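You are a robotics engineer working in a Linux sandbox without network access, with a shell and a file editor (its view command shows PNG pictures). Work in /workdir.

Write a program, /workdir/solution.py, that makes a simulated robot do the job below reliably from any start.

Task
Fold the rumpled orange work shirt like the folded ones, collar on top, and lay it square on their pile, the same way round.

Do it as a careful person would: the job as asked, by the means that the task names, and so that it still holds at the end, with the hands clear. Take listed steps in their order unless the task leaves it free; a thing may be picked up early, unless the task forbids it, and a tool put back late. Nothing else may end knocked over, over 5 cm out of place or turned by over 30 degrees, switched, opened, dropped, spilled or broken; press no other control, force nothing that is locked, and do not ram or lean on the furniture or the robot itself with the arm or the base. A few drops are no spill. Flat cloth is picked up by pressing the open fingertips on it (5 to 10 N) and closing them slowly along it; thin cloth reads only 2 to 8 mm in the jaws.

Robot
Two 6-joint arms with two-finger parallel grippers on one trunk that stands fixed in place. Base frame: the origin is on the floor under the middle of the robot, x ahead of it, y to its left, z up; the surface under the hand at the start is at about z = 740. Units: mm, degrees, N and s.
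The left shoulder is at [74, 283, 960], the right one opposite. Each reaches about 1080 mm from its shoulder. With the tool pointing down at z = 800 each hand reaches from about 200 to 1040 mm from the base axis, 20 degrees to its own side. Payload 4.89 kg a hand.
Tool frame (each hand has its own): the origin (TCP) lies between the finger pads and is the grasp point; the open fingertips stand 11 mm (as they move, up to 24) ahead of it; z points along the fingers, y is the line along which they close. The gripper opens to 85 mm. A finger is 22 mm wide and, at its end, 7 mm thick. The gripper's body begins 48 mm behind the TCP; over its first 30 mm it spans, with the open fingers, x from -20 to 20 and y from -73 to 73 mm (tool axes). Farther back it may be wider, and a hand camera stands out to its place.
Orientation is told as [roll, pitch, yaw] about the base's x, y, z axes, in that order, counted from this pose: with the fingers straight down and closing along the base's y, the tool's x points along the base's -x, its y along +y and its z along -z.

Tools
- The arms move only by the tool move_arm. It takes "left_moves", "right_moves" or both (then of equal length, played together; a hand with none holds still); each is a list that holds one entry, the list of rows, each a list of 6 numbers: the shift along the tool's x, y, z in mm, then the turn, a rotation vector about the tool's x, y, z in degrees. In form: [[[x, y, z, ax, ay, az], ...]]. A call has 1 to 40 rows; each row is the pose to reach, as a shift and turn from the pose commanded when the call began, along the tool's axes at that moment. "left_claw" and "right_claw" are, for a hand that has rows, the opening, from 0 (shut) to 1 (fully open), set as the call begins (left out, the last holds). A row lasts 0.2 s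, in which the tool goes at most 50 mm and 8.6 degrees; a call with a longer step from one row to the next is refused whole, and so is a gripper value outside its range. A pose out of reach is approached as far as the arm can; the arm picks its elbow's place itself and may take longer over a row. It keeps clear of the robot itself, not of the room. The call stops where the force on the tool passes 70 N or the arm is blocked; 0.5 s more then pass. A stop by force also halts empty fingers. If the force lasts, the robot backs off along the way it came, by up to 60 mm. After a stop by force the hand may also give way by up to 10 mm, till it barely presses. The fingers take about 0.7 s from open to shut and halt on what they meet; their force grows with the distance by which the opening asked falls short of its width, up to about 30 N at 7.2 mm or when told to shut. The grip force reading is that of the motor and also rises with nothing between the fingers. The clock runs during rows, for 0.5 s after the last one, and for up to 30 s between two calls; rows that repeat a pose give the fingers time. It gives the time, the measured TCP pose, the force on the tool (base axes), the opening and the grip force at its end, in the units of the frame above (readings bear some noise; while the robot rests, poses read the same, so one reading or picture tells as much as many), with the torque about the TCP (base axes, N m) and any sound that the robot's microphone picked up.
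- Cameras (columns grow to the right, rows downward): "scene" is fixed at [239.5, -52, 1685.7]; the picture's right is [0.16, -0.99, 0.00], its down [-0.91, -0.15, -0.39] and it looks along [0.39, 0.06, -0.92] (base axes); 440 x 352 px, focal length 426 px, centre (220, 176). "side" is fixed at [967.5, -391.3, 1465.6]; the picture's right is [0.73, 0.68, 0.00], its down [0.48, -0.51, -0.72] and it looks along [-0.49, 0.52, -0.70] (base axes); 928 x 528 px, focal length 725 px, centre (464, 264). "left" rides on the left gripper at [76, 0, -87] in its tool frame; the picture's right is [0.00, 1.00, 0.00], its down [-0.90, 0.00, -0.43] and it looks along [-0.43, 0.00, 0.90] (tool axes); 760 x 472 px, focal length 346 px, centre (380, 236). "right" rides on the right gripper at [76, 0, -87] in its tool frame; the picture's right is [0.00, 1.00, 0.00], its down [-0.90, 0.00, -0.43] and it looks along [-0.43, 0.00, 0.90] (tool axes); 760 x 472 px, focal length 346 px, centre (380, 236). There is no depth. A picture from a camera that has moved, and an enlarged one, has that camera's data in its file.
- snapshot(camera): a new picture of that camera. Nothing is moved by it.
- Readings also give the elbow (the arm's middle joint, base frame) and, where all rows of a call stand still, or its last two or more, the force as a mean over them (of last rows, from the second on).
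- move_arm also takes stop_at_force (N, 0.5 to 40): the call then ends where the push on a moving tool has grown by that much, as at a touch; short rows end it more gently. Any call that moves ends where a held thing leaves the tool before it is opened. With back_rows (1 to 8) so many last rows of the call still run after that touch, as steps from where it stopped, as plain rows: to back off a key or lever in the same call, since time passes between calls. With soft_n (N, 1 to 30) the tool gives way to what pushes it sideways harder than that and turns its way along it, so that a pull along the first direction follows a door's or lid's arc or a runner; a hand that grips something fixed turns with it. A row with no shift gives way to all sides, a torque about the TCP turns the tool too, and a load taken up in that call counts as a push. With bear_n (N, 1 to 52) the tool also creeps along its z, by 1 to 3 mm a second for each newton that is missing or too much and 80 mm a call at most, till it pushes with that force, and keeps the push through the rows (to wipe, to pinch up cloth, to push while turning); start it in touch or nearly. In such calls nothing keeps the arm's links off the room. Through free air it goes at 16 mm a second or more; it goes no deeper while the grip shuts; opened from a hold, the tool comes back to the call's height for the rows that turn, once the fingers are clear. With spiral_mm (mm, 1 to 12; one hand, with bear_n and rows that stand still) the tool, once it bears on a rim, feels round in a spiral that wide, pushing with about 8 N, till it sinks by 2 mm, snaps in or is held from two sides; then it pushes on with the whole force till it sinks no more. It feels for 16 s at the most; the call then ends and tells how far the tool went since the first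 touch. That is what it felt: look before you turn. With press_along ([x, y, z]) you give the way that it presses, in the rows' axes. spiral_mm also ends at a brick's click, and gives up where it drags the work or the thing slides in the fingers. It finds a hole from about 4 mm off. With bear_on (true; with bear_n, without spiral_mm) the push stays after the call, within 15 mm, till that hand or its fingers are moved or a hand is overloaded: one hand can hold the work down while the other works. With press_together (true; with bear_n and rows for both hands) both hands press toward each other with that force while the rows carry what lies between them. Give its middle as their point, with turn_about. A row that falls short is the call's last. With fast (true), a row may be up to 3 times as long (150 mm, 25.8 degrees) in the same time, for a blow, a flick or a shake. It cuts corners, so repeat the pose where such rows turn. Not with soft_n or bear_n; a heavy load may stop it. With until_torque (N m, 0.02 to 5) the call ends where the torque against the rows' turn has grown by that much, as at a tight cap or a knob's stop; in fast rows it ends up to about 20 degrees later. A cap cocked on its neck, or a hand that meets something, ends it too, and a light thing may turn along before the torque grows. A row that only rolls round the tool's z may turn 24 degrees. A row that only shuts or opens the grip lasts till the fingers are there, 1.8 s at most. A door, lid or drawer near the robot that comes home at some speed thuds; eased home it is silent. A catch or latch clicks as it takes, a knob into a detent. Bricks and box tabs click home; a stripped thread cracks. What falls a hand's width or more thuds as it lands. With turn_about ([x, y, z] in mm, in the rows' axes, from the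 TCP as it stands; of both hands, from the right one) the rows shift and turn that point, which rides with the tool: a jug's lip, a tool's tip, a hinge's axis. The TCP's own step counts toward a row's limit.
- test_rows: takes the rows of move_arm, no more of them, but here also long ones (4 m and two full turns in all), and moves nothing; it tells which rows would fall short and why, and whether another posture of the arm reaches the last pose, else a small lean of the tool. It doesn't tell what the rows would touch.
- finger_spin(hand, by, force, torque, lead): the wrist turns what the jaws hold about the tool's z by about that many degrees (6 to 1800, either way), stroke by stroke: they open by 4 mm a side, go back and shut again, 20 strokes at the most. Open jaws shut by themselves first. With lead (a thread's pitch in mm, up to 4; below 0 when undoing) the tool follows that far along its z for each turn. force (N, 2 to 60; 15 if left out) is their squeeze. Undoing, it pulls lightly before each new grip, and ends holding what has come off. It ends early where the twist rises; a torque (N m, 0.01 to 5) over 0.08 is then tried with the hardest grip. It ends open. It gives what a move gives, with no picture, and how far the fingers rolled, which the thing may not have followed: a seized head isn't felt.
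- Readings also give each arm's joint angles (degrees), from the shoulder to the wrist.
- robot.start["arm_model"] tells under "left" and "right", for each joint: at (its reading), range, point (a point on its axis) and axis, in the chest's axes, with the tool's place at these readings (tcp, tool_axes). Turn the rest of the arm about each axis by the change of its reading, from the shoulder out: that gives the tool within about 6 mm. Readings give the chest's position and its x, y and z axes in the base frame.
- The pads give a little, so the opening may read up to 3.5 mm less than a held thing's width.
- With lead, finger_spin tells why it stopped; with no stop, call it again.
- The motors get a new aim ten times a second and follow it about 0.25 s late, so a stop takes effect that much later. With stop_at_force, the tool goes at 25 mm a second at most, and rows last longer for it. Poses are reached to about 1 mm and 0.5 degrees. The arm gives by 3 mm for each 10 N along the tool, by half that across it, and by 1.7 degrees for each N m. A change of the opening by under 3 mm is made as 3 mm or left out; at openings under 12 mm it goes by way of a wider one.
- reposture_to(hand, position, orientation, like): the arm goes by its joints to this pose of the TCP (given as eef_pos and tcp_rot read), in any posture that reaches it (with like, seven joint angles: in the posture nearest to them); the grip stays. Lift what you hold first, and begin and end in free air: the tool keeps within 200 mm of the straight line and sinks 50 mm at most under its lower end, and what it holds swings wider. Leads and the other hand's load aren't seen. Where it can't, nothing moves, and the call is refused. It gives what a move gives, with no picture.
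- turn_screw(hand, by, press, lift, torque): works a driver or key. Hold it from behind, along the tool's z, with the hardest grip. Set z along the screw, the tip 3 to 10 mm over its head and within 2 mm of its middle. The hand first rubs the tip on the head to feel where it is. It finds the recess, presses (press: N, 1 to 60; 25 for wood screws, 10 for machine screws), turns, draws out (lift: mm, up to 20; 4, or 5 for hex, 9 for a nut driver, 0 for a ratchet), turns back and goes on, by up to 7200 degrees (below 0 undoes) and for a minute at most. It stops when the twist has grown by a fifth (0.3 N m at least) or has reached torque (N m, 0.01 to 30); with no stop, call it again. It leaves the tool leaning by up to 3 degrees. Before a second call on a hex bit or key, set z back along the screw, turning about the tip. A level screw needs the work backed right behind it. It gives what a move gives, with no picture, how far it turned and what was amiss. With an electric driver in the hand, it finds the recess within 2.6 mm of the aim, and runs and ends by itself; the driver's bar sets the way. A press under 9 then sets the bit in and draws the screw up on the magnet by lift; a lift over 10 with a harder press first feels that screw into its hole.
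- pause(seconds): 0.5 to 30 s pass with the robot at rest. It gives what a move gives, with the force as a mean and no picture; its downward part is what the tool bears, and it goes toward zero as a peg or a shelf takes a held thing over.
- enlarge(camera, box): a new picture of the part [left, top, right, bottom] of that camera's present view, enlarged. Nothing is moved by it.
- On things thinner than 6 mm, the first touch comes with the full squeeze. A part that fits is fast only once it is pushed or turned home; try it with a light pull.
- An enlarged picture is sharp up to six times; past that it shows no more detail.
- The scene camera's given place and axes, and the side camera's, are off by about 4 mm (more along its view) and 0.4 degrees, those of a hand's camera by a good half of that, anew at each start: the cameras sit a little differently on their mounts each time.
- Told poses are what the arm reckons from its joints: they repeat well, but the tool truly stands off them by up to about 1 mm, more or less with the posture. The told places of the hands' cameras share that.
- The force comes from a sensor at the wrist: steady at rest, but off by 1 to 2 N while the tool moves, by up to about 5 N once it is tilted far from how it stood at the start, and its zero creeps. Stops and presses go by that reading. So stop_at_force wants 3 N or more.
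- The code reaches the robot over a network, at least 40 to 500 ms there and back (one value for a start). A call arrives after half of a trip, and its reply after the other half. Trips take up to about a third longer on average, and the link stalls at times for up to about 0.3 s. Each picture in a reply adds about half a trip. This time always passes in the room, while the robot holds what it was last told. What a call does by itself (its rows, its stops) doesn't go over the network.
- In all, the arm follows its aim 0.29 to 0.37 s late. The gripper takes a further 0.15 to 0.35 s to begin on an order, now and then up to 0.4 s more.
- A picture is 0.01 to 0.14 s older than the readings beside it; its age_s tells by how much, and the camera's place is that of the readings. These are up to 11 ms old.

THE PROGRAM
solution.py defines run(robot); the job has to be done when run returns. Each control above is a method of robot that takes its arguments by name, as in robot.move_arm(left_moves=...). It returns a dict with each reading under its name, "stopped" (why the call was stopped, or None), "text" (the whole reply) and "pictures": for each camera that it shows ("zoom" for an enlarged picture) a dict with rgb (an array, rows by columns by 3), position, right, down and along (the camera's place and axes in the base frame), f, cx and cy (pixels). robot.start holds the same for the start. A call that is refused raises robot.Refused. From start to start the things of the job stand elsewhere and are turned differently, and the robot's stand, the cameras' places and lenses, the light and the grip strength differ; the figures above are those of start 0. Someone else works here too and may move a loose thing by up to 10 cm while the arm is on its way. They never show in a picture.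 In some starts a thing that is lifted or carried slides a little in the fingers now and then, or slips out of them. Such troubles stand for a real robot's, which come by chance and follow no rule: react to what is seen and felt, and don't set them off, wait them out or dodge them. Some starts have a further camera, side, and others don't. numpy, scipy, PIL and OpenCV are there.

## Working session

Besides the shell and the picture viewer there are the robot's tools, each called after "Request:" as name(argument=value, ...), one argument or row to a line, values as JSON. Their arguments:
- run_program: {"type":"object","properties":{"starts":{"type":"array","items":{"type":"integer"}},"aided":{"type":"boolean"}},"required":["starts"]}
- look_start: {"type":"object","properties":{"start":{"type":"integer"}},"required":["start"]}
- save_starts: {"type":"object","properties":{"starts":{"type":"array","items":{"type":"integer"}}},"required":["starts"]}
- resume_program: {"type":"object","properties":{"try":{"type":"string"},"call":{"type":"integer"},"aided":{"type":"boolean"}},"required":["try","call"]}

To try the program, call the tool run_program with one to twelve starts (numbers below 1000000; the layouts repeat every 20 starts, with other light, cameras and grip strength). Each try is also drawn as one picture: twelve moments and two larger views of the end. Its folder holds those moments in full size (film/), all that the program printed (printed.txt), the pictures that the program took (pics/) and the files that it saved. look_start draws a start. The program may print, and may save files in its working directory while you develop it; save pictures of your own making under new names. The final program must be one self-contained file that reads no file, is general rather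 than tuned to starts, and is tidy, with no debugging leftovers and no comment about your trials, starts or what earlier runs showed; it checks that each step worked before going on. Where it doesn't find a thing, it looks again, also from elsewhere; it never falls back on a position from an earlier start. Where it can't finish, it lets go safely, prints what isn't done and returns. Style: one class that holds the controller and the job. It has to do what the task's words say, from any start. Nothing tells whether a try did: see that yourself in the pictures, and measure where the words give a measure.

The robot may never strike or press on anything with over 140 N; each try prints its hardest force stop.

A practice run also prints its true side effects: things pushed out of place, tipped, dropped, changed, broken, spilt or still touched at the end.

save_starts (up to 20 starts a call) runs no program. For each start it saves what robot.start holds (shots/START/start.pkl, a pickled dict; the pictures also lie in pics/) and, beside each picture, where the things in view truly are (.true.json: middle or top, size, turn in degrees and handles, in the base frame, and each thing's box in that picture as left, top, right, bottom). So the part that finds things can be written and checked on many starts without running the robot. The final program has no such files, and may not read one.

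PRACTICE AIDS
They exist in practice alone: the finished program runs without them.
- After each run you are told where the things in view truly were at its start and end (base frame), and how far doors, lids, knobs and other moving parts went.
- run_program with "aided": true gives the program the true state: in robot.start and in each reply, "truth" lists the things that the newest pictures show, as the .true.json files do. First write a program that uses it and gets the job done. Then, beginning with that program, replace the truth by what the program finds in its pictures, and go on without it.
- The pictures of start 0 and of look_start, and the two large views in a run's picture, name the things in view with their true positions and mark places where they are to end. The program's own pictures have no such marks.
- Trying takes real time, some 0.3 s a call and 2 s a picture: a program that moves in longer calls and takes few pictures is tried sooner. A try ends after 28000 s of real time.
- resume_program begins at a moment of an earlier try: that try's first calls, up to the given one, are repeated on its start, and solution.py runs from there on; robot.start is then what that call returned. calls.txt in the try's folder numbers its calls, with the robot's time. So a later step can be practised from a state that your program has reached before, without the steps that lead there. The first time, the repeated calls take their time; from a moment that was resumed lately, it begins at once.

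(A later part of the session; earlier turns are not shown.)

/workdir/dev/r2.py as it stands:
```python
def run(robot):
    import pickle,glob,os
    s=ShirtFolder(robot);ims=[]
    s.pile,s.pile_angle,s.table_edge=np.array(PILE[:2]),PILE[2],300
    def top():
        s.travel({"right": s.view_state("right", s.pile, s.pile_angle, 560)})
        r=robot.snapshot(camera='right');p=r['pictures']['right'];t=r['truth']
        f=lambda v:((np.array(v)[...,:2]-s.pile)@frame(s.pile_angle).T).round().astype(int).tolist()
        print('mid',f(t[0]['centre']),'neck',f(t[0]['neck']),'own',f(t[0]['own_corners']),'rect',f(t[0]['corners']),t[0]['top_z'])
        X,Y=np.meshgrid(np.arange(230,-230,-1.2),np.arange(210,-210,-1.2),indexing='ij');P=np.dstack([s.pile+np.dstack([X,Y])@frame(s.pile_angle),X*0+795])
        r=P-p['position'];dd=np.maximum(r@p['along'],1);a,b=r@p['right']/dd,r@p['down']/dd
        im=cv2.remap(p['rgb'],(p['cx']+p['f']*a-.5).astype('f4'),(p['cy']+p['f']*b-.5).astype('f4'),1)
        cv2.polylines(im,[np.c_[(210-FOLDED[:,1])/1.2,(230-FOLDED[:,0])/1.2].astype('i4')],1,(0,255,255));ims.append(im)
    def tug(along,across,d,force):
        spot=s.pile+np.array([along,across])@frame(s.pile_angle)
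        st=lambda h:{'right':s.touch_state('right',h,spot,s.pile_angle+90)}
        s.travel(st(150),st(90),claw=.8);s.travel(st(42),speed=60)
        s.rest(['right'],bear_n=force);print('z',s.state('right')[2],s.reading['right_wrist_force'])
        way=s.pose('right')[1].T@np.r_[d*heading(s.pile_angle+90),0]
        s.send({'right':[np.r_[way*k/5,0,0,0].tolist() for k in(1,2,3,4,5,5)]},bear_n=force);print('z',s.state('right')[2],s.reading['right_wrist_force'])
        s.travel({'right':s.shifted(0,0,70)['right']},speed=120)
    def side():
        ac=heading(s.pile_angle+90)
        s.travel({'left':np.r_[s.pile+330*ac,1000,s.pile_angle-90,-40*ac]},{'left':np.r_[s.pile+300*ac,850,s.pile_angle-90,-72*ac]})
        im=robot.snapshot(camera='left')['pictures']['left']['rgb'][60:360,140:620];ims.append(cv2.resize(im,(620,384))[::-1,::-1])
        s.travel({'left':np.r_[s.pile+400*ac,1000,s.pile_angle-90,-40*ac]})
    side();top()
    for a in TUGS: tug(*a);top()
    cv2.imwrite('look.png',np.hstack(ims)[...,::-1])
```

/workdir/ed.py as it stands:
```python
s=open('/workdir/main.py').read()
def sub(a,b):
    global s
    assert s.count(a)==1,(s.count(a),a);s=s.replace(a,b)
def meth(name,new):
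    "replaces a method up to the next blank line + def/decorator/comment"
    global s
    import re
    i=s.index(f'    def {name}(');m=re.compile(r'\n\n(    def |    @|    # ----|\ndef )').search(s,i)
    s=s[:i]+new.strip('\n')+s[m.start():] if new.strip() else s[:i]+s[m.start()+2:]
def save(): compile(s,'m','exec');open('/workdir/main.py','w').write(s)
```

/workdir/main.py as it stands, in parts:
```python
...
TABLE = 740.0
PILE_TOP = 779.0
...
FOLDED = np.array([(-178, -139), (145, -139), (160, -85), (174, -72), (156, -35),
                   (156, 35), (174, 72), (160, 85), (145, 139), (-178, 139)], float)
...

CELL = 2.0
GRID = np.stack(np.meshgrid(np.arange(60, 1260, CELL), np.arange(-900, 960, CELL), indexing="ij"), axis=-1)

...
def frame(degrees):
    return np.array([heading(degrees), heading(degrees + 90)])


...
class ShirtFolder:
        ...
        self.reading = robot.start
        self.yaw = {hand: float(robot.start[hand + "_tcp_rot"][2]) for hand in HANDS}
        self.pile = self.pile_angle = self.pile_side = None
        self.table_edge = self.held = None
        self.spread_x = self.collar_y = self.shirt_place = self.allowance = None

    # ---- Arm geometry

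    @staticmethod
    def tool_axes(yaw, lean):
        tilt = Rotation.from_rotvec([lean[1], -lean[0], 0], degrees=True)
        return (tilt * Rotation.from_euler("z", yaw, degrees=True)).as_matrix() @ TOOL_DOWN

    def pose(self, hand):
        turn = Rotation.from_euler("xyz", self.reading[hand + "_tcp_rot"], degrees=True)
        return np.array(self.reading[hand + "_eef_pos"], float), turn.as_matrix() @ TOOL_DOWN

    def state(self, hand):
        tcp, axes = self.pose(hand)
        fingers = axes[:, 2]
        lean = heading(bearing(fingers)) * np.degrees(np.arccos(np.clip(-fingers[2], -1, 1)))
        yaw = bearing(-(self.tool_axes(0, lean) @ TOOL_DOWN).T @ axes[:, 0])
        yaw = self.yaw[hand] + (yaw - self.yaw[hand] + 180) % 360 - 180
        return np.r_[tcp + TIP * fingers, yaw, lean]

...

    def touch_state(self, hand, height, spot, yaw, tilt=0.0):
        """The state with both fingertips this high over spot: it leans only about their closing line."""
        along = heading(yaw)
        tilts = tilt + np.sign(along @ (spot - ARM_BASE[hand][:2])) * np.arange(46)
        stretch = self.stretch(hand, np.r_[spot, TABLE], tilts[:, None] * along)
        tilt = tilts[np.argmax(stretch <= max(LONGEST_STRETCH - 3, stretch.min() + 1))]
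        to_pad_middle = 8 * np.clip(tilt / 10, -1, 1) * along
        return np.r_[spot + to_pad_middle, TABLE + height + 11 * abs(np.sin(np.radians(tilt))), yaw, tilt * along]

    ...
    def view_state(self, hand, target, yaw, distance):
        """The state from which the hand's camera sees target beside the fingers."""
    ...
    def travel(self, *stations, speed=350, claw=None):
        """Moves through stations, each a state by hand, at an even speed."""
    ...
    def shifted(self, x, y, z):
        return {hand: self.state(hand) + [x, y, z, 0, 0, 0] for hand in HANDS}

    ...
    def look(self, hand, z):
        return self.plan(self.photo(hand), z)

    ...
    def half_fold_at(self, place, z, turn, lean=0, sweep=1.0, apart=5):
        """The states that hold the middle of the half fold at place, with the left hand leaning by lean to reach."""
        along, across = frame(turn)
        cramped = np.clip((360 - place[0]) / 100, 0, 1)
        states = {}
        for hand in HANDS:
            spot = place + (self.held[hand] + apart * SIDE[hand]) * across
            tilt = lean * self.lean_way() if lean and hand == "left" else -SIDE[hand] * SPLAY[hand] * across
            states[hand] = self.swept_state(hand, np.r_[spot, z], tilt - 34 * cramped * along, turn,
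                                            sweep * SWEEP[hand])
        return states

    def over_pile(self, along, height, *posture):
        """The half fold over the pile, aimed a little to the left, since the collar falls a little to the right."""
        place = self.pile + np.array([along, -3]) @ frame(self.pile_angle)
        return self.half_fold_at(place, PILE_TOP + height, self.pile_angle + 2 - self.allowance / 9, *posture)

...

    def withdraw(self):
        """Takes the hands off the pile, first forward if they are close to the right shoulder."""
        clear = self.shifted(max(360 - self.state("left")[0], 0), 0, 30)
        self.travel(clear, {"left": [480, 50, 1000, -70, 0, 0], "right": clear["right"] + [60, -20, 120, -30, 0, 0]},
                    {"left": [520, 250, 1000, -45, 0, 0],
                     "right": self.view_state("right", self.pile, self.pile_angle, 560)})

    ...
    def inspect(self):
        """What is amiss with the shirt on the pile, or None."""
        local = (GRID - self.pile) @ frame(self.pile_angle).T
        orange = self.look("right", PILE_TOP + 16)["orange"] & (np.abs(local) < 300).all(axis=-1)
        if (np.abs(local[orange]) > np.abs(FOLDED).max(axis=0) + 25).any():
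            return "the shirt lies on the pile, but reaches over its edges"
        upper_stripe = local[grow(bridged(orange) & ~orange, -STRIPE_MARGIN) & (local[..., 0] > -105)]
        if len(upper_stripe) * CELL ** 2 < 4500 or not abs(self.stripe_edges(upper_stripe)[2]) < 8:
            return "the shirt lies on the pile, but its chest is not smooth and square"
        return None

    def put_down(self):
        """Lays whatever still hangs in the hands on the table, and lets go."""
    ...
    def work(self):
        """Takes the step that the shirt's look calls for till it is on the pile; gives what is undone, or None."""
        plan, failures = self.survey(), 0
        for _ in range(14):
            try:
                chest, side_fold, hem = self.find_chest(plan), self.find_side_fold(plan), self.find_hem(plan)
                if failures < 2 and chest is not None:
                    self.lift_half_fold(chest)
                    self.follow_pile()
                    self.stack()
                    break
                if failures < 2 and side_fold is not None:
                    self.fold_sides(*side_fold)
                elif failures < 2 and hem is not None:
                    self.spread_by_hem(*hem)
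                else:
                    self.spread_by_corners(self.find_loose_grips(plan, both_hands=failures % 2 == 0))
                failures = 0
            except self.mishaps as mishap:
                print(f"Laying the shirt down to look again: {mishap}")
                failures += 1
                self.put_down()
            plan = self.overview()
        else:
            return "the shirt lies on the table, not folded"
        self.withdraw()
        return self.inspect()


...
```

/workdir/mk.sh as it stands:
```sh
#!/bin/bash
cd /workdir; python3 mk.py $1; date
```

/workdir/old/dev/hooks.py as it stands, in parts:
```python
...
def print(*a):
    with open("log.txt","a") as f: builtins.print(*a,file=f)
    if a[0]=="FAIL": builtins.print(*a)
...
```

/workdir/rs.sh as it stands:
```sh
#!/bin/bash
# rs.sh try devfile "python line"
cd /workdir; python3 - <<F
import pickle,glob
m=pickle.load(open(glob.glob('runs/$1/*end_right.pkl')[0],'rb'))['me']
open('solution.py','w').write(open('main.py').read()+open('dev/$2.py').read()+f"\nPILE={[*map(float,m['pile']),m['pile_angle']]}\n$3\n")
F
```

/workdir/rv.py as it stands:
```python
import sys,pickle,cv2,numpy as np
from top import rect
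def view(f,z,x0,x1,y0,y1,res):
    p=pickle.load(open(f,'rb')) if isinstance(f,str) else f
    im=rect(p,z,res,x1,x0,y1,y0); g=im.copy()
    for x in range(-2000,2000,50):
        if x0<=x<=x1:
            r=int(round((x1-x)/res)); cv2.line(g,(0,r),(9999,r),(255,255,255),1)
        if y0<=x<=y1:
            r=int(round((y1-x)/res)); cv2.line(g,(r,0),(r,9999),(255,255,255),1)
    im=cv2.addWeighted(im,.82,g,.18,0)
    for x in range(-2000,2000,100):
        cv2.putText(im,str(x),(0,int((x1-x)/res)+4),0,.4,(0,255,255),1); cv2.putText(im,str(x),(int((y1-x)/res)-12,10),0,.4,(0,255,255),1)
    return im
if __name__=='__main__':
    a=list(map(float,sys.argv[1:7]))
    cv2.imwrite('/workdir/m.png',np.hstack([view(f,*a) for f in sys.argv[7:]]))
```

Request:
run_program(
  starts=[401,404,406,409,412,414,7029,7031,7038],
  aided=true,
)

```text
start 401: the program ran to its end; ended at 360 s after 194 calls; force stops 0; side effects: none; picture: runs/051_start401/film.png
truly, at the start (base frame, mm): orange work shirt middle [612.0, 82.0, 759.0], its own corners (two of the hem, then the upper outer ends) [[912.0, 316.0, 742.0], [831.0, -168.0, 742.0], [540.0, -63.0, 741.0], [433.0, 269.0, 741.0]], the middle of its top edge [459.0, -54.0, 747.0], 52% lying open; folded work shirt middle [700.0, -436.0, 769.0], turned -92.0 degrees; folded work shirt middle [705.0, -435.0, 749.0], turned -94.0 degrees
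truly, at the end (base frame, mm): orange work shirt middle [689.0, -436.0, 796.0], its own corners (two of the hem, then the upper outer ends) [[817.0, -368.0, 785.0], [818.0, -502.0, 789.0], [789.0, -498.0, 797.0], [795.0, -460.0, 794.0]], the middle of its top edge [858.0, -431.0, 781.0], 26% lying open
Laying the shirt down to look again: slip
The shirt lies folded on the pile.

start 404: the program ran to its end; ended at 632 s after 340 calls; force stops 0; side effects: none; picture: runs/051_start404/film.png
truly, at the start (base frame, mm): orange work shirt middle [682.0, 51.0, 759.0], its own corners (two of the hem, then the upper outer ends) [[970.0, 299.0, 742.0], [912.0, -188.0, 742.0], [617.0, -97.0, 741.0], [494.0, 229.0, 741.0]], the middle of its top edge [535.0, -92.0, 747.0], 52% lying open; folded work shirt middle [737.0, -434.0, 769.0], turned -83.0 degrees; folded work shirt middle [740.0, -422.0, 749.0], turned -85.0 degrees
truly, at the end (base frame, mm): orange work shirt middle [647.0, 325.0, 753.0], its own corners (two of the hem, then the upper outer ends) [[940.0, 414.0, 760.0], [939.0, 252.0, 742.0], [548.0, 86.0, 741.0], [430.0, 426.0, 713.0]], the middle of its top edge [482.0, 388.0, 742.0], 55% lying open
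Laying the shirt down to look again: slip
Not done: the shirt lies on the table, not folded

start 406: the program ran to its end; ended at 623 s after 314 calls; force stops 0; side effects: none; picture: runs/051_start406/film.png
truly, at the start (base frame, mm): orange work shirt middle [597.0, 43.0, 759.0], its own corners (two of the hem, then the upper outer ends) [[930.0, 227.0, 742.0], [775.0, -238.0, 742.0], [504.0, -89.0, 741.0], [449.0, 255.0, 741.0]], the middle of its top edge [425.0, -68.0, 747.0], 52% lying open; folded work shirt middle [628.0, -426.0, 769.0], turned -88.0 degrees; folded work shirt middle [634.0, -420.0, 749.0], turned -91.0 degrees
truly, at the end (base frame, mm): orange work shirt middle [682.0, 122.0, 747.0], its own corners (two of the hem, then the upper outer ends) [[671.0, 451.0, 742.0], [562.0, 454.0, 753.0], [814.0, -14.0, 741.0], [654.0, -75.0, 745.0]], the middle of its top edge [733.0, -181.0, 742.0], 50% lying open
Laying the shirt down to look again: slip
Not done: the shirt lies on the table, not folded

start 409: the program ran to its end; ended at 545 s after 281 calls; force stops 0; side effects: none; picture: runs/051_start409/film.png
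truly, at the start (base frame, mm): orange work shirt middle [469.0, 8.0, 759.0], its own corners (two of the hem, then the upper outer ends) [[781.0, 225.0, 742.0], [674.0, -253.0, 742.0], [389.0, -133.0, 741.0], [300.0, 204.0, 741.0]], the middle of its top edge [308.0, -119.0, 747.0], 52% lying open; folded work shirt middle [417.0, -514.0, 769.0], turned -92.0 degrees; folded work shirt middle [422.0, -512.0, 749.0], turned -94.0 degrees
truly, at the end (base frame, mm): orange work shirt middle [572.0, 315.0, 749.0], its own corners (two of the hem, then the upper outer ends) [[309.0, 248.0, 748.0], [563.0, -89.0, 749.0], [887.0, 278.0, 748.0], [382.0, 435.0, 741.0]], the middle of its top edge [745.0, 508.0, 742.0], 71% lying open
Laying the shirt down to look again: slip
Not done: the shirt lies on the table, not folded

start 412: the program ran to its end; ended at 389 s after 177 calls; force stops 0; side effects: none; picture: runs/051_start412/film.png
truly, at the start (base frame, mm): orange work shirt middle [613.0, 48.0, 759.0], its own corners (two of the hem, then the upper outer ends) [[825.0, 363.0, 742.0], [899.0, -122.0, 742.0], [590.0, -113.0, 741.0], [385.0, 169.0, 741.0]], the middle of its top edge [510.0, -129.0, 747.0], 52% lying open; folded work shirt middle [629.0, -480.0, 769.0], turned -74.0 degrees; folded work shirt middle [629.0, -474.0, 749.0], turned -77.0 degrees
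truly, at the end (base frame, mm): orange work shirt middle [614.0, -484.0, 797.0], its own corners (two of the hem, then the upper outer ends) [[701.0, -369.0, 781.0], [710.0, -530.0, 799.0], [716.0, -494.0, 793.0], [712.0, -474.0, 797.0]], the middle of its top edge [794.0, -452.0, 781.0], 27% lying open
Laying the shirt down to look again: slip
The shirt lies folded on the pile.

start 414: the program ran to its end; ended at 506 s after 233 calls; force stops 0; side effects: none; picture: runs/051_start414/film.png
truly, at the start (base frame, mm): orange work shirt middle [545.0, 156.0, 759.0], its own corners (two of the hem, then the upper outer ends) [[838.0, 399.0, 742.0], [771.0, -87.0, 742.0], [478.0, 9.0, 741.0], [360.0, 337.0, 741.0]], the middle of its top edge [396.0, 16.0, 747.0], 52% lying open; folded work shirt middle [575.0, -339.0, 769.0], turned -84.0 degrees; folded work shirt middle [578.0, -329.0, 749.0], turned -86.0 degrees
truly, at the end (base frame, mm): orange work shirt middle [560.0, -339.0, 792.0], its own corners (two of the hem, then the upper outer ends) [[688.0, -243.0, 787.0], [701.0, -401.0, 789.0], [663.0, -338.0, 787.0], [652.0, -353.0, 799.0]], the middle of its top edge [726.0, -330.0, 783.0], 27% lying open
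Laying the shirt down to look again: slip
The shirt lies folded on the pile.

start 7029: the program ran to its end; ended at 126 s after 61 calls; force stops 0; side effects: none; picture: runs/051_start7029/film.png
truly, at the start (base frame, mm): orange work shirt middle [469.0, 8.0, 759.0], its own corners (two of the hem, then the upper outer ends) [[781.0, 225.0, 742.0], [674.0, -253.0, 742.0], [389.0, -133.0, 741.0], [300.0, 204.0, 741.0]], the middle of its top edge [308.0, -119.0, 747.0], 52% lying open; folded work shirt middle [417.0, -514.0, 769.0], turned -92.0 degrees; folded work shirt middle [422.0, -512.0, 749.0], turned -94.0 degrees
truly, at the end (base frame, mm): orange work shirt middle [395.0, -509.0, 792.0], its own corners (two of the hem, then the upper outer ends) [[523.0, -419.0, 793.0], [526.0, -601.0, 787.0], [502.0, -526.0, 782.0], [497.0, -511.0, 794.0]], the middle of its top edge [573.0, -493.0, 781.0], 27% lying open
The shirt lies folded on the pile.

start 7031: the program ran to its end; ended at 123 s after 62 calls; force stops 0; side effects: none; picture: runs/051_start7031/film.png
truly, at the start (base frame, mm): orange work shirt middle [621.0, 242.0, 759.0], its own corners (two of the hem, then the upper outer ends) [[916.0, 482.0, 742.0], [845.0, -3.0, 742.0], [553.0, 95.0, 741.0], [438.0, 424.0, 741.0]], the middle of its top edge [471.0, 102.0, 747.0], 52% lying open; folded work shirt middle [673.0, -249.0, 769.0], turned -84.0 degrees; folded work shirt middle [676.0, -240.0, 749.0], turned -87.0 degrees
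truly, at the end (base frame, mm): orange work shirt middle [653.0, -244.0, 793.0], its own corners (two of the hem, then the upper outer ends) [[762.0, -122.0, 790.0], [779.0, -323.0, 797.0], [763.0, -257.0, 784.0], [765.0, -252.0, 792.0]], the middle of its top edge [836.0, -218.0, 781.0], 29% lying open
The shirt lies folded on the pile.

start 7038: the program ran to its end; ended at 121 s after 60 calls; force stops 0; side effects: none; picture: runs/051_start7038/film.png
truly, at the start (base frame, mm): orange work shirt middle [466.0, 215.0, 759.0], its own corners (two of the hem, then the upper outer ends) [[762.0, 454.0, 742.0], [689.0, -31.0, 742.0], [397.0, 69.0, 741.0], [284.0, 399.0, 741.0]], the middle of its top edge [315.0, 77.0, 747.0], 52% lying open; folded work shirt middle [565.0, -294.0, 769.0], turned -80.0 degrees; folded work shirt middle [567.0, -281.0, 749.0], turned -83.0 degrees
truly, at the end (base frame, mm): orange work shirt middle [551.0, -291.0, 791.0], its own corners (two of the hem, then the upper outer ends) [[670.0, -187.0, 783.0], [693.0, -374.0, 790.0], [637.0, -268.0, 785.0], [662.0, -305.0, 789.0]], the middle of its top edge [735.0, -261.0, 781.0], 29% lying open
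The shirt lies folded on the pile.
```

```bash
cd /workdir; python3 tt.py; rm m.png; python3 ms.py; python3 all.py - end 5 360; cp m.png m2.png; cat seq.py
```

```text
   401 lean 70 mid -11  -0 neck 158  11 along -172 168 sides 151 -128 hem 115  72  120  -62 z 825
   412 lean 52 mid -16   0 neck 166 -19 along -178 177 sides 133 -137 hem 100  87   64  -70 z 829
   414 lean 23 mid -15   2 neck 151  -7 along -173 147 sides 137 -138 hem 122  84  119  -75 z 818
  7029 lean 39 mid -22   4 neck 155  26 along -185 151 sides 157 -130 hem 103  99  112  -83 z 826
  7031 lean 24 mid -19   7 neck 165  14 along -184 156 sides 146 -140 hem 102 117   98  -85 z 822
  7038 lean 16 mid -13   5 neck 173   3 along -182 165 sides 153 -120 hem 122  87  112 -101 z 824
[  37.  -16.    3.  161.    5. -179.  161.  146. -132.  111.   91.  104.
  -79.  824.]
[19.  4.  3.  7. 15.  5. 10.  8.  7. 10. 14. 19. 12.  3.]
 401 len 659 w  232  230  242  248  254 collar  -4 | L  134  131  138  147  149 R   98  127  131  131  132 | max 149 132 far 182
 404
 406 len 675 w  256  264  259  256  254 collar -12
 409 len 561 w  115  203  209  182  156 collar  14
 412 len 642 w  254  262  264  266  235 collar -14 | L  136  143  145  137  137 R  135  130  132  134  134 | max 147 138 far 181
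 414 len 662 w  249  265  264  255  255 collar  -2 | L  136  138  142  147  145 R  134  136  136  139  139 | max 147 140 far 173
7029 len 665 w  261  257  259  261  264 collar   6 | L  131  136  147  154  153 R  133  132  132  132  131 | max 155 135 far 179
7031 len 665 w  262  256  258  258  261 collar   8 | L  136  140  150  150  149 R  132  134  136  139  141 | max 153 142 far 178
7038 len 672 w  259  257  255  252  257 collar  -2 | L  136  140  145  155  151 R  127  129  131  134  132 | max 157 135 far 183
# overview sequences: python3 seq.py run ncols
import cv2,numpy as np,glob,sys,os,pickle
import main as S
class Refused(Exception): pass
N=sys.argv[1] if sys.argv[1]!='-' else sorted(os.listdir('runs'))[-1][:3];K=int(sys.argv[2]);rows=[]
X,Y=np.meshgrid(np.arange(1120,220,-4.5),np.arange(800,-320,-4.5),indexing='ij');P=np.dstack([X,Y,X*0+744])
def top(p):
    r=P-p['position'];d=np.maximum(r@p['along'],1);a,b=r@p['right']/d,r@p['down']/d
    im=cv2.remap(p['rgb'],(p['cx']+p['f']*a).astype('f4'),(p['cy']+p['f']*b).astype('f4'),1)
    im[b>.07+.5*np.maximum(abs(a)-.42,0)]=0;return im
for d in sorted(glob.glob(f'runs/{N}_*')):
    fs=sorted(glob.glob(d+'/p*_flat_*pkl')+glob.glob(d+'/p*_strip_*pkl'),key=lambda f:int(os.path.basename(f)[1:].split('_')[0]));row=[]
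    for k in range(int((sys.argv+[0])[3]),K):
        im=np.zeros(P.shape,np.uint8)
        if 2*k+1<len(fs):
            l,r=[pickle.load(open(f,'rb')) for f in fs[2*k:2*k+2]];a,b=top(l),top(r)
            im=np.where(((Y>l['me']['shirt_place'][1])&a.any(2)|~b.any(2))[...,None],a,b).copy()
            F=S.ShirtFolder.__new__(S.ShirtFolder);vars(F).update(l['me']);F.pose=lambda h:None;pl=F.merge([F.plan(p,744) for p in(l,r)])
            try:
                h=F.find_hem(pl);g={k:v[0] for k,v in F.find_loose_grips(pl,True).items()}
                for q,col in((g,(0,255,0)),(h[0] if h else {},(255,0,255))):
                    for v in q.values(): cv2.circle(im,(int((800-v[1])/4.5),int((1120-v[0])/4.5)),4,col,-1 if col[1] else 1)
            except RuntimeError: pass
        cv2.putText(im,d.split('start')[1]+f' {k}',(2,14),0,.45,(255,255,255),1);row.append(im)
    if '404' not in d or N!='038': rows.append(np.hstack(row))
cv2.imwrite('m.png',np.vstack(rows)[...,::-1])
```

View /workdir/m2.png

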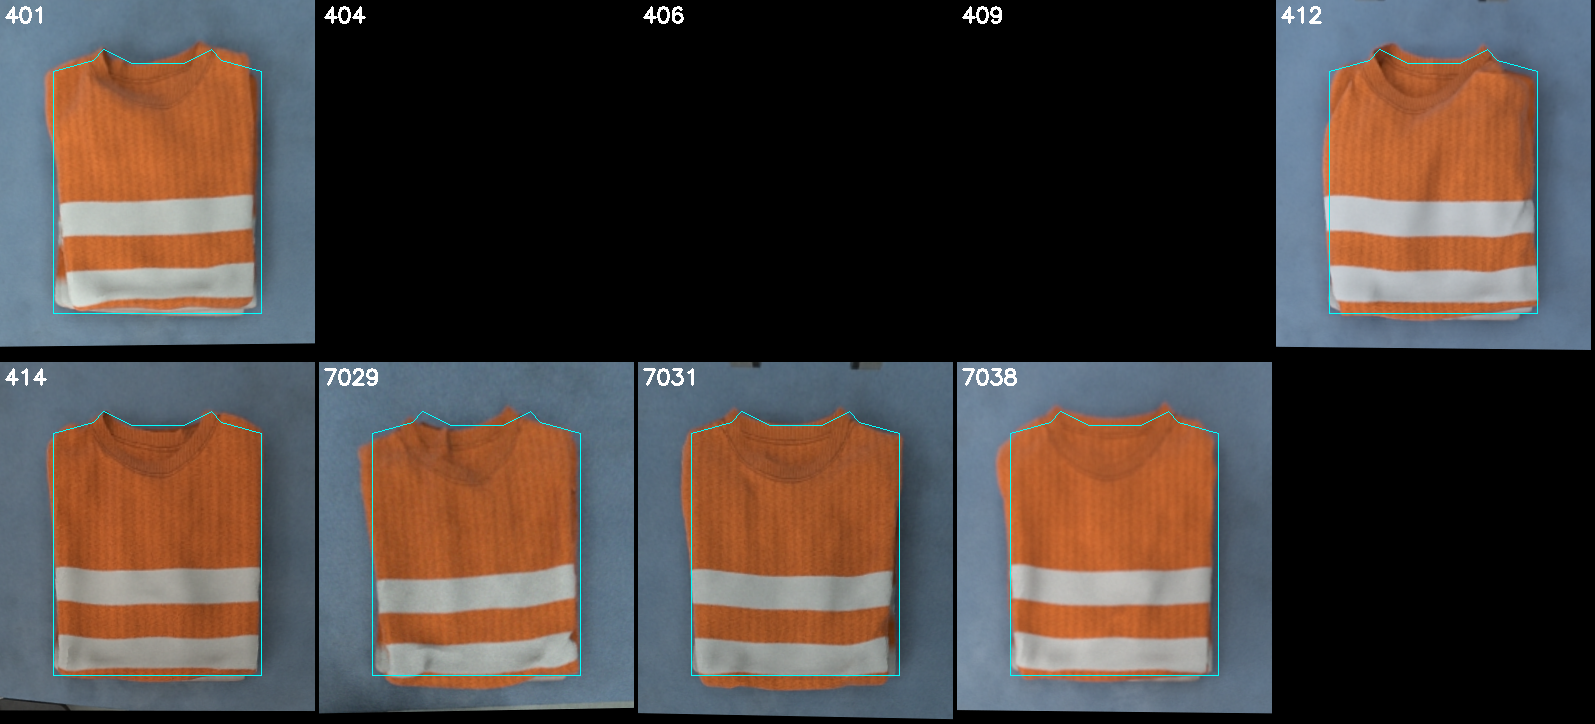

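```bash
cd /workdir && python3 - <<'E'
from ed import *
sub("self.pile_angle + 2 - self.allowance / 9,","self.pile_angle + 1.3,")
sub("for _ in range(14):","for _ in range(24):")
save()
E
cp main.py old/main052.py
sed -e 's/    for a in TUGS: tug(\*a);top()/    for a in TUGS: tug(*a)\n    top();side()/' dev/r2.py > dev/r4.py
./rs.sh 051_start7031 r4 "TUGS=[(-135,y,0,14) for y in (95,32,-32,-95)]"
```

```text
(no output)
```

Request:
resume_program(
  try="051_start7031",
  call=62,
  aided=true,
)

```text
start 7031: the program crashed; ended at 137 s after 10 calls; force stops 0; side effects: none; picture: runs/052_start7031/film.png
truly, at the start (base frame, mm): orange work shirt middle [621.0, 242.0, 759.0], its own corners (two of the hem, then the upper outer ends) [[916.0, 482.0, 742.0], [845.0, -3.0, 742.0], [553.0, 95.0, 741.0], [438.0, 424.0, 741.0]], the middle of its top edge [471.0, 102.0, 747.0], 52% lying open; folded work shirt middle [673.0, -249.0, 769.0], turned -84.0 degrees; folded work shirt middle [676.0, -240.0, 749.0], turned -87.0 degrees
truly, at the end (base frame, mm): orange work shirt middle [653.0, -244.0, 792.0], its own corners (two of the hem, then the upper outer ends) [[761.0, -121.0, 791.0], [779.0, -323.0, 797.0], [763.0, -257.0, 784.0], [765.0, -252.0, 792.0]], the middle of its top edge [835.0, -217.0, 781.0], 29% lying open; folded work shirt middle [673.0, -249.0, 769.0], turned -84.0 degrees; folded work shirt middle [676.0, -240.0, 749.0], turned -87.0 degrees
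mid [-12, 9] neck [173, 19] own [[107, 121], [107, -81], [97, -14], [99, -9]] rect [[-174, -119], [156, -135], [161, 151], [-179, 121]] 822.0
z 782.0013243104856 [0.3, 1.1, 7.2]
z 780.6023264748302 [0.6, 1.5, 13.1]
Traceback (most recent call last):
  File "solution.py", line 829, in run
    for a in TUGS: tug(*a)
                   ~~~^^^^
  File "solution.py", line 822, in tug
    s.travel({'right':s.shifted(0,0,70)['right']},speed=120)
    ~~~~~~~~^^^^^^^^^^^^^^^^^^^^^^^^^^^^^^^^^^^^^^^^^^^^^^^^
  File "solution.py", line 265, in travel
    self.carry(keys, claw)
    ~~~~~~~~~~^^^^^^^^^^^^
  File "solution.py", line 253, in carry
    self.play({hand: np.array([np.interp(rows, times, column) for column in way.T]).T
    ~~~~~~~~~^^^^^^^^^^^^^^^^^^^^^^^^^^^^^^^^^^^^^^^^^^^^^^^^^^^^^^^^^^^^^^^^^^^^^^^^
  File "solution.py", line 242, in play
    self.send(rows, claw, fast=True)
    ~~~~~~~~~^^^^^^^^^^^^^^^^^^^^^^^
  File "solution.py", line 217, in send
    raise RuntimeError(self.reading["stopped"])
RuntimeError: stopped in row 3 (right hand): the held thing left the tool; the commanded pose is now the measured one
```

View /workdir/runs/052_start7031/look.png

```text
The path /workdir/runs/052_start7031/look.png does not exist. Please provide a valid path.
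```

```bash
cd /workdir && sed -i "s/        s.travel({'right':s.shifted(0,0,70)\['right'\]},speed=120)/        for _ in range(2):\n            with suppress(RuntimeError): s.travel(st(110),speed=120)/" dev/r4.py && ./rs.sh 051_start7031 r4 "TUGS=[(-135,y,0,14) for y in (95,32,-32,-95)]"
```

```text
(no output)
```

Request:
resume_program(
  try="051_start7031",
  call=62,
  aided=true,
)

```text
start 7031: the program ran to its end; ended at 171 s after 34 calls; force stops 0; side effects: none; picture: runs/053_start7031/film.png
truly, at the start (base frame, mm): orange work shirt middle [621.0, 242.0, 759.0], its own corners (two of the hem, then the upper outer ends) [[916.0, 482.0, 742.0], [845.0, -3.0, 742.0], [553.0, 95.0, 741.0], [438.0, 424.0, 741.0]], the middle of its top edge [471.0, 102.0, 747.0], 52% lying open; folded work shirt middle [673.0, -249.0, 769.0], turned -84.0 degrees; folded work shirt middle [676.0, -240.0, 749.0], turned -87.0 degrees
truly, at the end (base frame, mm): orange work shirt middle [652.0, -244.0, 792.0], its own corners (two of the hem, then the upper outer ends) [[761.0, -122.0, 791.0], [779.0, -323.0, 797.0], [763.0, -257.0, 784.0], [765.0, -252.0, 792.0]], the middle of its top edge [835.0, -218.0, 781.0], 29% lying open
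mid [-12, 9] neck [173, 19] own [[107, 121], [107, -81], [97, -14], [99, -9]] rect [[-174, -119], [156, -135], [161, 151], [-179, 121]] 822.0
z 782.1010379725824 [0.6, 1.3, 7.9]
z 780.5017896028459 [0.5, 1.7, 12.6]
z 779.8002863392115 [-0.4, 0.4, 4.1]
z 777.200894807992 [0.1, 1.3, 14.3]
z 779.5003221321855 [0.5, -0.2, 5.2]
z 777.2037223120612 [2.7, -0.1, 14.2]
z 780.8004653002648 [0.1, 1.2, 6.4]
z 778.8016106344331 [0.5, 1.7, 12.6]
mid [-13, 9] neck [172, 19] own [[106, 121], [107, -81], [97, -14], [99, -9]] rect [[-176, -118], [156, -135], [160, 152], [-178, 124]] 819.0
```

View /workdir/runs/053_start7031/look.png

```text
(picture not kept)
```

```bash
cd /workdir && sed -i 's/^    side();top()$/    top()/; s/top();side()/top()/' dev/r4.py && ./rs.sh 051_start7029 r4 "TUGS=[(x,y,0,7) for x,ys in ((-120,(90,0,-90)),(20,(-90,0,90))) for y in ys]"; tail -8 solution.py
```

```text
        s.travel({'left':np.r_[s.pile+400*ac,1000,s.pile_angle-90,-40*ac]})
    top()
    for a in TUGS: tug(*a)
    top()
    cv2.imwrite('look.png',np.hstack(ims)[...,::-1])

PILE=[413.9653997968126, -513.9647905774382, -1.0]
TUGS=[(x,y,0,7) for x,ys in ((-120,(90,0,-90)),(20,(-90,0,90))) for y in ys]
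```

Request:
resume_program(
  try="051_start7029",
  call=61,
  aided=true,
)

```text
start 7029: the program ran to its end; ended at 179 s after 40 calls; force stops 0; side effects: none; picture: runs/054_start7029/film.png
truly, at the start (base frame, mm): orange work shirt middle [469.0, 8.0, 759.0], its own corners (two of the hem, then the upper outer ends) [[781.0, 225.0, 742.0], [674.0, -253.0, 742.0], [389.0, -133.0, 741.0], [300.0, 204.0, 741.0]], the middle of its top edge [308.0, -119.0, 747.0], 52% lying open; folded work shirt middle [417.0, -514.0, 769.0], turned -92.0 degrees; folded work shirt middle [422.0, -512.0, 749.0], turned -94.0 degrees
truly, at the end (base frame, mm): orange work shirt middle [395.0, -509.0, 791.0], its own corners (two of the hem, then the upper outer ends) [[523.0, -420.0, 792.0], [526.0, -602.0, 787.0], [502.0, -526.0, 782.0], [497.0, -510.0, 793.0]], the middle of its top edge [573.0, -492.0, 781.0], 27% lying open
mid [-19, 5] neck [159, 24] own [[107, 97], [114, -85], [88, -10], [83, 4]] rect [[-172, -127], [151, -129], [137, 154], [-180, 118]] 826.0
z 815.6005726784233 [-0.3, 0.3, -0.7]
z 814.5005726784232 [-0.5, 0.4, -0.4]
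z 797.9005726784233 [-1.0, -0.5, -0.9]
z 796.1005726784233 [-0.8, -0.1, -0.4]
z 782.2 [-0.6, 0.2, 4.2]
z 781.1000357925377 [-0.9, -0.9, 5.6]
z 782.3007158449761 [0.4, -0.3, 4.9]
z 781.6007158449762 [0.8, 0.1, 6.5]
z 783.8003579242326 [0.4, 0.8, 6.5]
z 783.5006084700888 [0.1, 1.0, 7.1]
z 782.5 [-1.6, 1.0, 3.8]
z 781.5 [-1.5, 0.7, 6.3]
mid [-19, 5] neck [159, 25] own [[107, 96], [114, -86], [88, -10], [83, 5]] rect [[-174, -129], [149, -131], [136, 154], [-180, 118]] 826.0
```

```bash
cd /workdir && ./rs.sh 048_start7003 r4 "TUGS=[(x,y,0,7) for x,ys in ((-120,(90,0,-90)),(20,(-90,0,90))) for y in ys]"
```

```text
(no output)
```

Request:
resume_program(
  try="048_start7003",
  call=59,
  aided=true,
)

```text
start 7003: the program ran to its end; ended at 171 s after 40 calls; force stops 0; side effects: none; picture: runs/055_start7003/film.png
truly, at the start (base frame, mm): orange work shirt middle [665.0, 62.0, 759.0], its own corners (two of the hem, then the upper outer ends) [[965.0, 296.0, 742.0], [884.0, -188.0, 742.0], [593.0, -83.0, 741.0], [486.0, 249.0, 741.0]], the middle of its top edge [512.0, -74.0, 747.0], 52% lying open; folded work shirt middle [774.0, -449.0, 769.0], turned -98.0 degrees; folded work shirt middle [778.0, -448.0, 749.0], turned -101.0 degrees
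truly, at the end (base frame, mm): orange work shirt middle [753.0, -451.0, 794.0], its own corners (two of the hem, then the upper outer ends) [[875.0, -369.0, 789.0], [862.0, -555.0, 794.0], [845.0, -472.0, 783.0], [862.0, -473.0, 794.0]], the middle of its top edge [937.0, -475.0, 781.0], 28% lying open
mid [-15, 0] neck [171, 2] own [[94, 99], [108, -87], [79, -8], [96, -7]] rect [[156, -140], [153, 116], [-161, 116], [-169, -130]] 827.0
z 782.9000357925377 [-0.5, 0.1, 5.3]
z 782.4000715850209 [-0.6, -0.4, 6.5]
z 780.1001789623616 [-0.6, 0.2, 0.7]
z 777.2001789623616 [-1.2, -0.1, 5.6]
z 782.8001789623615 [0.0, 0.2, 4.7]
z 781.9001789623616 [-0.2, -0.3, 6.8]
z 782.7006084700888 [-0.3, -0.5, 5.0]
z 782.1009305991669 [-0.1, -0.7, 6.5]
z 784.2005726784232 [-1.0, 0.0, 5.7]
z 783.5012885199104 [0.0, -0.6, 6.7]
z 783.8010379725824 [0.4, 1.0, 6.8]
z 783.6009305991669 [-0.6, 0.1, 6.7]
mid [-15, 0] neck [170, 2] own [[94, 98], [107, -88], [79, -8], [96, -7]] rect [[154, -142], [152, 119], [-162, 115], [-169, -128]] 820.0
```

```bash
cd /workdir && python3 -c "
import cv2,glob,numpy as np
f=sorted(glob.glob('runs/*/look.png'))[-2:];print(f);cv2.imwrite('m.png',np.hstack([cv2.imread(x) for x in f]))"
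```

```text
['runs/054_start7029/look.png', 'runs/055_start7003/look.png']
```

View /workdir/m.png

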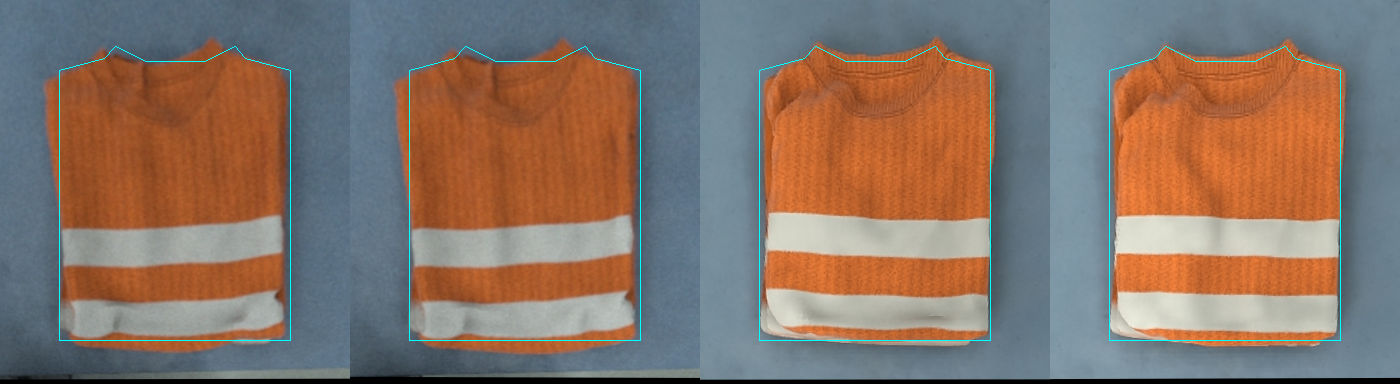

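```bash
cd /workdir && python3 - <<'E'
from ed import *
sub('''        cramped = np.clip((360 - place[0]) / 100, 0, 1)
''','')
sub('''tilt - 34 * cramped * along, turn,''','''tilt + self.tilt_back(place) * along, turn,''')
sub('''    def touch_state(self''','''    @staticmethod
    def tilt_back(place):
        """The tilt toward the robot that keeps a wrist off the right shoulder when the fingers work close to it."""
        return np.interp(place[0], [260, 360], [-34, 0])

    def touch_state(self''')
meth('withdraw','''
    def smooth(self):
        """Takes the left hand away, first forward if it is close to the right shoulder, and pats the shirt flat."""
        clear = self.shifted(max(360 - self.state("left")[0], 0), 0, 30)
        self.travel(clear, {"left": [480, 50, 1000, -70, 0, 0], "right": clear["right"] + [60, -20, 120, -30, 0, 0]},
                    {"left": [520, 250, 1000, -45, 0, 0], "right": np.r_[self.pile, 950, self.pile_angle, 0, 0]})
        for spot in self.pile + np.array(PATS) @ frame(self.pile_angle):
            pat = (spot, self.pile_angle, self.tilt_back(spot - 30))
            self.travel(*({"right": self.touch_state("right", PILE_TOP - TABLE + height, *pat)}
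                          for height in (75, 75, 8, 8, 75)), speed=150, claw=0.8)
''')
sub('''
CELL = 2.0''','''# Where the open fingers pat the shirt flat: along the pile and across it.
PATS = [(-125, 68), (-125, -68), (-45, -68), (-45, 68), (45, 68), (45, -68)]

CELL = 2.0''')
sub('''        """What is amiss with the shirt on the pile, or None."""
''','''        """What is amiss with the shirt on the pile, or None."""
        self.travel({"right": self.view_state("right", self.pile, self.pile_angle, 560)})
''')
sub('''        self.withdraw()
''','''        try:
            self.smooth()
        except self.mishaps as mishap:
            print(f"The shirt was not patted all over: {mishap}")
            self.put_down()
''')
save()
E
cat > dev/r5.py <<'E'

def run(robot):
    s=ShirtFolder(robot);ims=[]
    s.pile,s.pile_angle,s.table_edge=np.array(PILE[:2]),PILE[2],300
    def top():
        s.travel({"right": s.view_state("right", s.pile, s.pile_angle, 560)})
        r=robot.snapshot(camera='right');p=r['pictures']['right'];t=r['truth']
        f=lambda v:((np.array(v)[...,:2]-s.pile)@frame(s.pile_angle).T).round().astype(int).tolist()
        print('mid',f(t[0]['centre']),t[0]['centre'][2],'neck',f(t[0]['neck']),'rect',f(t[0]['corners']),t[0]['top_z'])
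        X,Y=np.meshgrid(np.arange(230,-230,-1.2),np.arange(210,-210,-1.2),indexing='ij');P=np.dstack([s.pile+np.dstack([X,Y])@frame(s.pile_angle),X*0+795])
        r=P-p['position'];dd=np.maximum(r@p['along'],1);a,b=r@p['right']/dd,r@p['down']/dd
        im=cv2.remap(p['rgb'],(p['cx']+p['f']*a-.5).astype('f4'),(p['cy']+p['f']*b-.5).astype('f4'),1)
        cv2.polylines(im,[np.c_[(210-FOLDED[:,1])/1.2,(230-FOLDED[:,0])/1.2].astype('i4')],1,(0,255,255));ims.append(im)
    top();s.travel({"right": np.r_[s.pile, 950, s.pile_angle, 0, 0]})
    for spot in s.pile + np.array(PATS) @ frame(s.pile_angle):
        pat = (spot, s.pile_angle, s.tilt_back(spot - 30))
        s.travel(*({"right": s.touch_state("right", PILE_TOP - TABLE + height, *pat)} for height in (75, 75, 8, 8, 75)), speed=150, claw=0.8)
        if 'reach' in s.reading['text']: print([l for l in s.reading['text'].split('\n') if 'reach' in l])
    top()
    cv2.imwrite('look.png',np.hstack(ims)[...,::-1])
E
./mk.sh g0 && C=1 python3 dry.py "range(20)"; ./rs.sh 051_start7029 r5 ""
```

```text
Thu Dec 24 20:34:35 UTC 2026
lift_half_fold:710 {'clear': ((40, 'w2', 'tool'), 19, 9)}
stack:728 {'clear': ((40, 'w2', 'upper'), 7, 2), 'D': (-811, 7, 5)}
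```

Request:
resume_program(
  try="051_start7029",
  call=61,
  aided=true,
)

```text
start 7029: the program ran to its end; ended at 151 s after 11 calls; force stops 0; side effects: none; picture: runs/056_start7029/film.png
truly, at the start (base frame, mm): orange work shirt middle [469.0, 8.0, 759.0], its own corners (two of the hem, then the upper outer ends) [[781.0, 225.0, 742.0], [674.0, -253.0, 742.0], [389.0, -133.0, 741.0], [300.0, 204.0, 741.0]], the middle of its top edge [308.0, -119.0, 747.0], 52% lying open; folded work shirt middle [417.0, -514.0, 769.0], turned -92.0 degrees; folded work shirt middle [422.0, -512.0, 749.0], turned -94.0 degrees
truly, at the end (base frame, mm): orange work shirt middle [395.0, -509.0, 791.0], its own corners (two of the hem, then the upper outer ends) [[523.0, -419.0, 793.0], [526.0, -602.0, 787.0], [502.0, -526.0, 782.0], [497.0, -511.0, 794.0]], the middle of its top edge [573.0, -492.0, 781.0], 27% lying open
mid [-19, 5] 792.0 neck [159, 24] rect [[-172, -127], [151, -129], [137, 154], [-180, 118]] 826.0
mid [-19, 5] 791.0 neck [159, 25] rect [[-173, -128], [149, -132], [137, 154], [-182, 118]] 822.0
```

```bash
cd /workdir && ./rs.sh 048_start7003 r5 ""
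```

```text
(no output)
```

Request:
resume_program(
  try="048_start7003",
  call=59,
  aided=true,
)

```text
start 7003: the program ran to its end; ended at 140 s after 11 calls; force stops 0; side effects: none; picture: runs/057_start7003/film.png
truly, at the start (base frame, mm): orange work shirt middle [665.0, 62.0, 759.0], its own corners (two of the hem, then the upper outer ends) [[965.0, 296.0, 742.0], [884.0, -188.0, 742.0], [593.0, -83.0, 741.0], [486.0, 249.0, 741.0]], the middle of its top edge [512.0, -74.0, 747.0], 52% lying open; folded work shirt middle [774.0, -449.0, 769.0], turned -98.0 degrees; folded work shirt middle [778.0, -448.0, 749.0], turned -101.0 degrees
truly, at the end (base frame, mm): orange work shirt middle [753.0, -451.0, 794.0], its own corners (two of the hem, then the upper outer ends) [[876.0, -369.0, 789.0], [863.0, -554.0, 794.0], [846.0, -472.0, 785.0], [863.0, -473.0, 793.0]], the middle of its top edge [938.0, -475.0, 781.0], 28% lying open
mid [-15, 0] 796.0 neck [171, 2] rect [[156, -140], [153, 116], [-161, 116], [-169, -130]] 827.0
mid [-15, 0] 794.0 neck [171, 2] rect [[156, -140], [152, 118], [-161, 116], [-169, -130]] 823.0
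```

```bash
cd /workdir && python3 -c "
import cv2,glob,numpy as np
f=sorted(glob.glob('runs/*/look.png'))[-2:];print(f);cv2.imwrite('m.png',np.hstack([cv2.imread(x) for x in f]))"
```

```text
['runs/056_start7029/look.png', 'runs/057_start7003/look.png']
```

View /workdir/m.png

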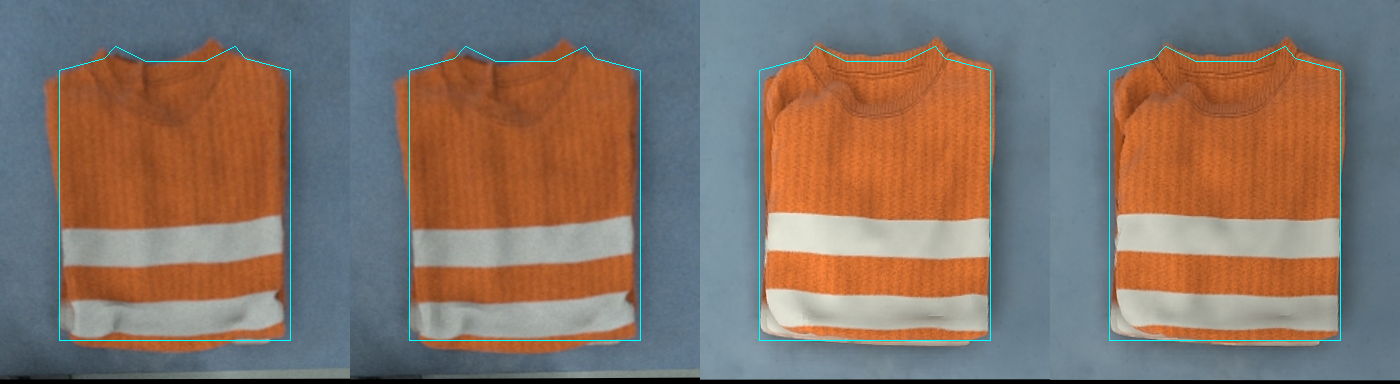

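```bash
cd /workdir && python3 - <<'E'
from ed import *
if "(-125, 68)" in s:
    sub("PATS = [(-125, 68), (-125, -68), (-45, -68), (-45, 68), (45, 68), (45, -68)]","PATS = [(-140, 66), (-140, -66), (-60, -66), (-60, 66), (35, 66), (35, -66)]")
    sub("(75, 75, 8, 8, 75)","(75, 75, 4, 4, 4, 75)")
    sub("self.tilt_back(spot - 30)","self.tilt_back(spot)")
    save()
E
./mk.sh g0 && C=1 python3 dry.py "range(20)"; grep -n "PATS" main.py
```

```text
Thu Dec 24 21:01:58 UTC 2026
lift_half_fold:710 {'clear': ((40, 'w2', 'tool'), 19, 9)}
stack:728 {'clear': ((40, 'w2', 'upper'), 7, 2), 'D': (-811, 7, 5)}
47:PATS = [(-140, 66), (-140, -66), (-60, -66), (-60, 66), (35, 66), (35, -66)]
739:        for spot in self.pile + np.array(PATS) @ frame(self.pile_angle):
```

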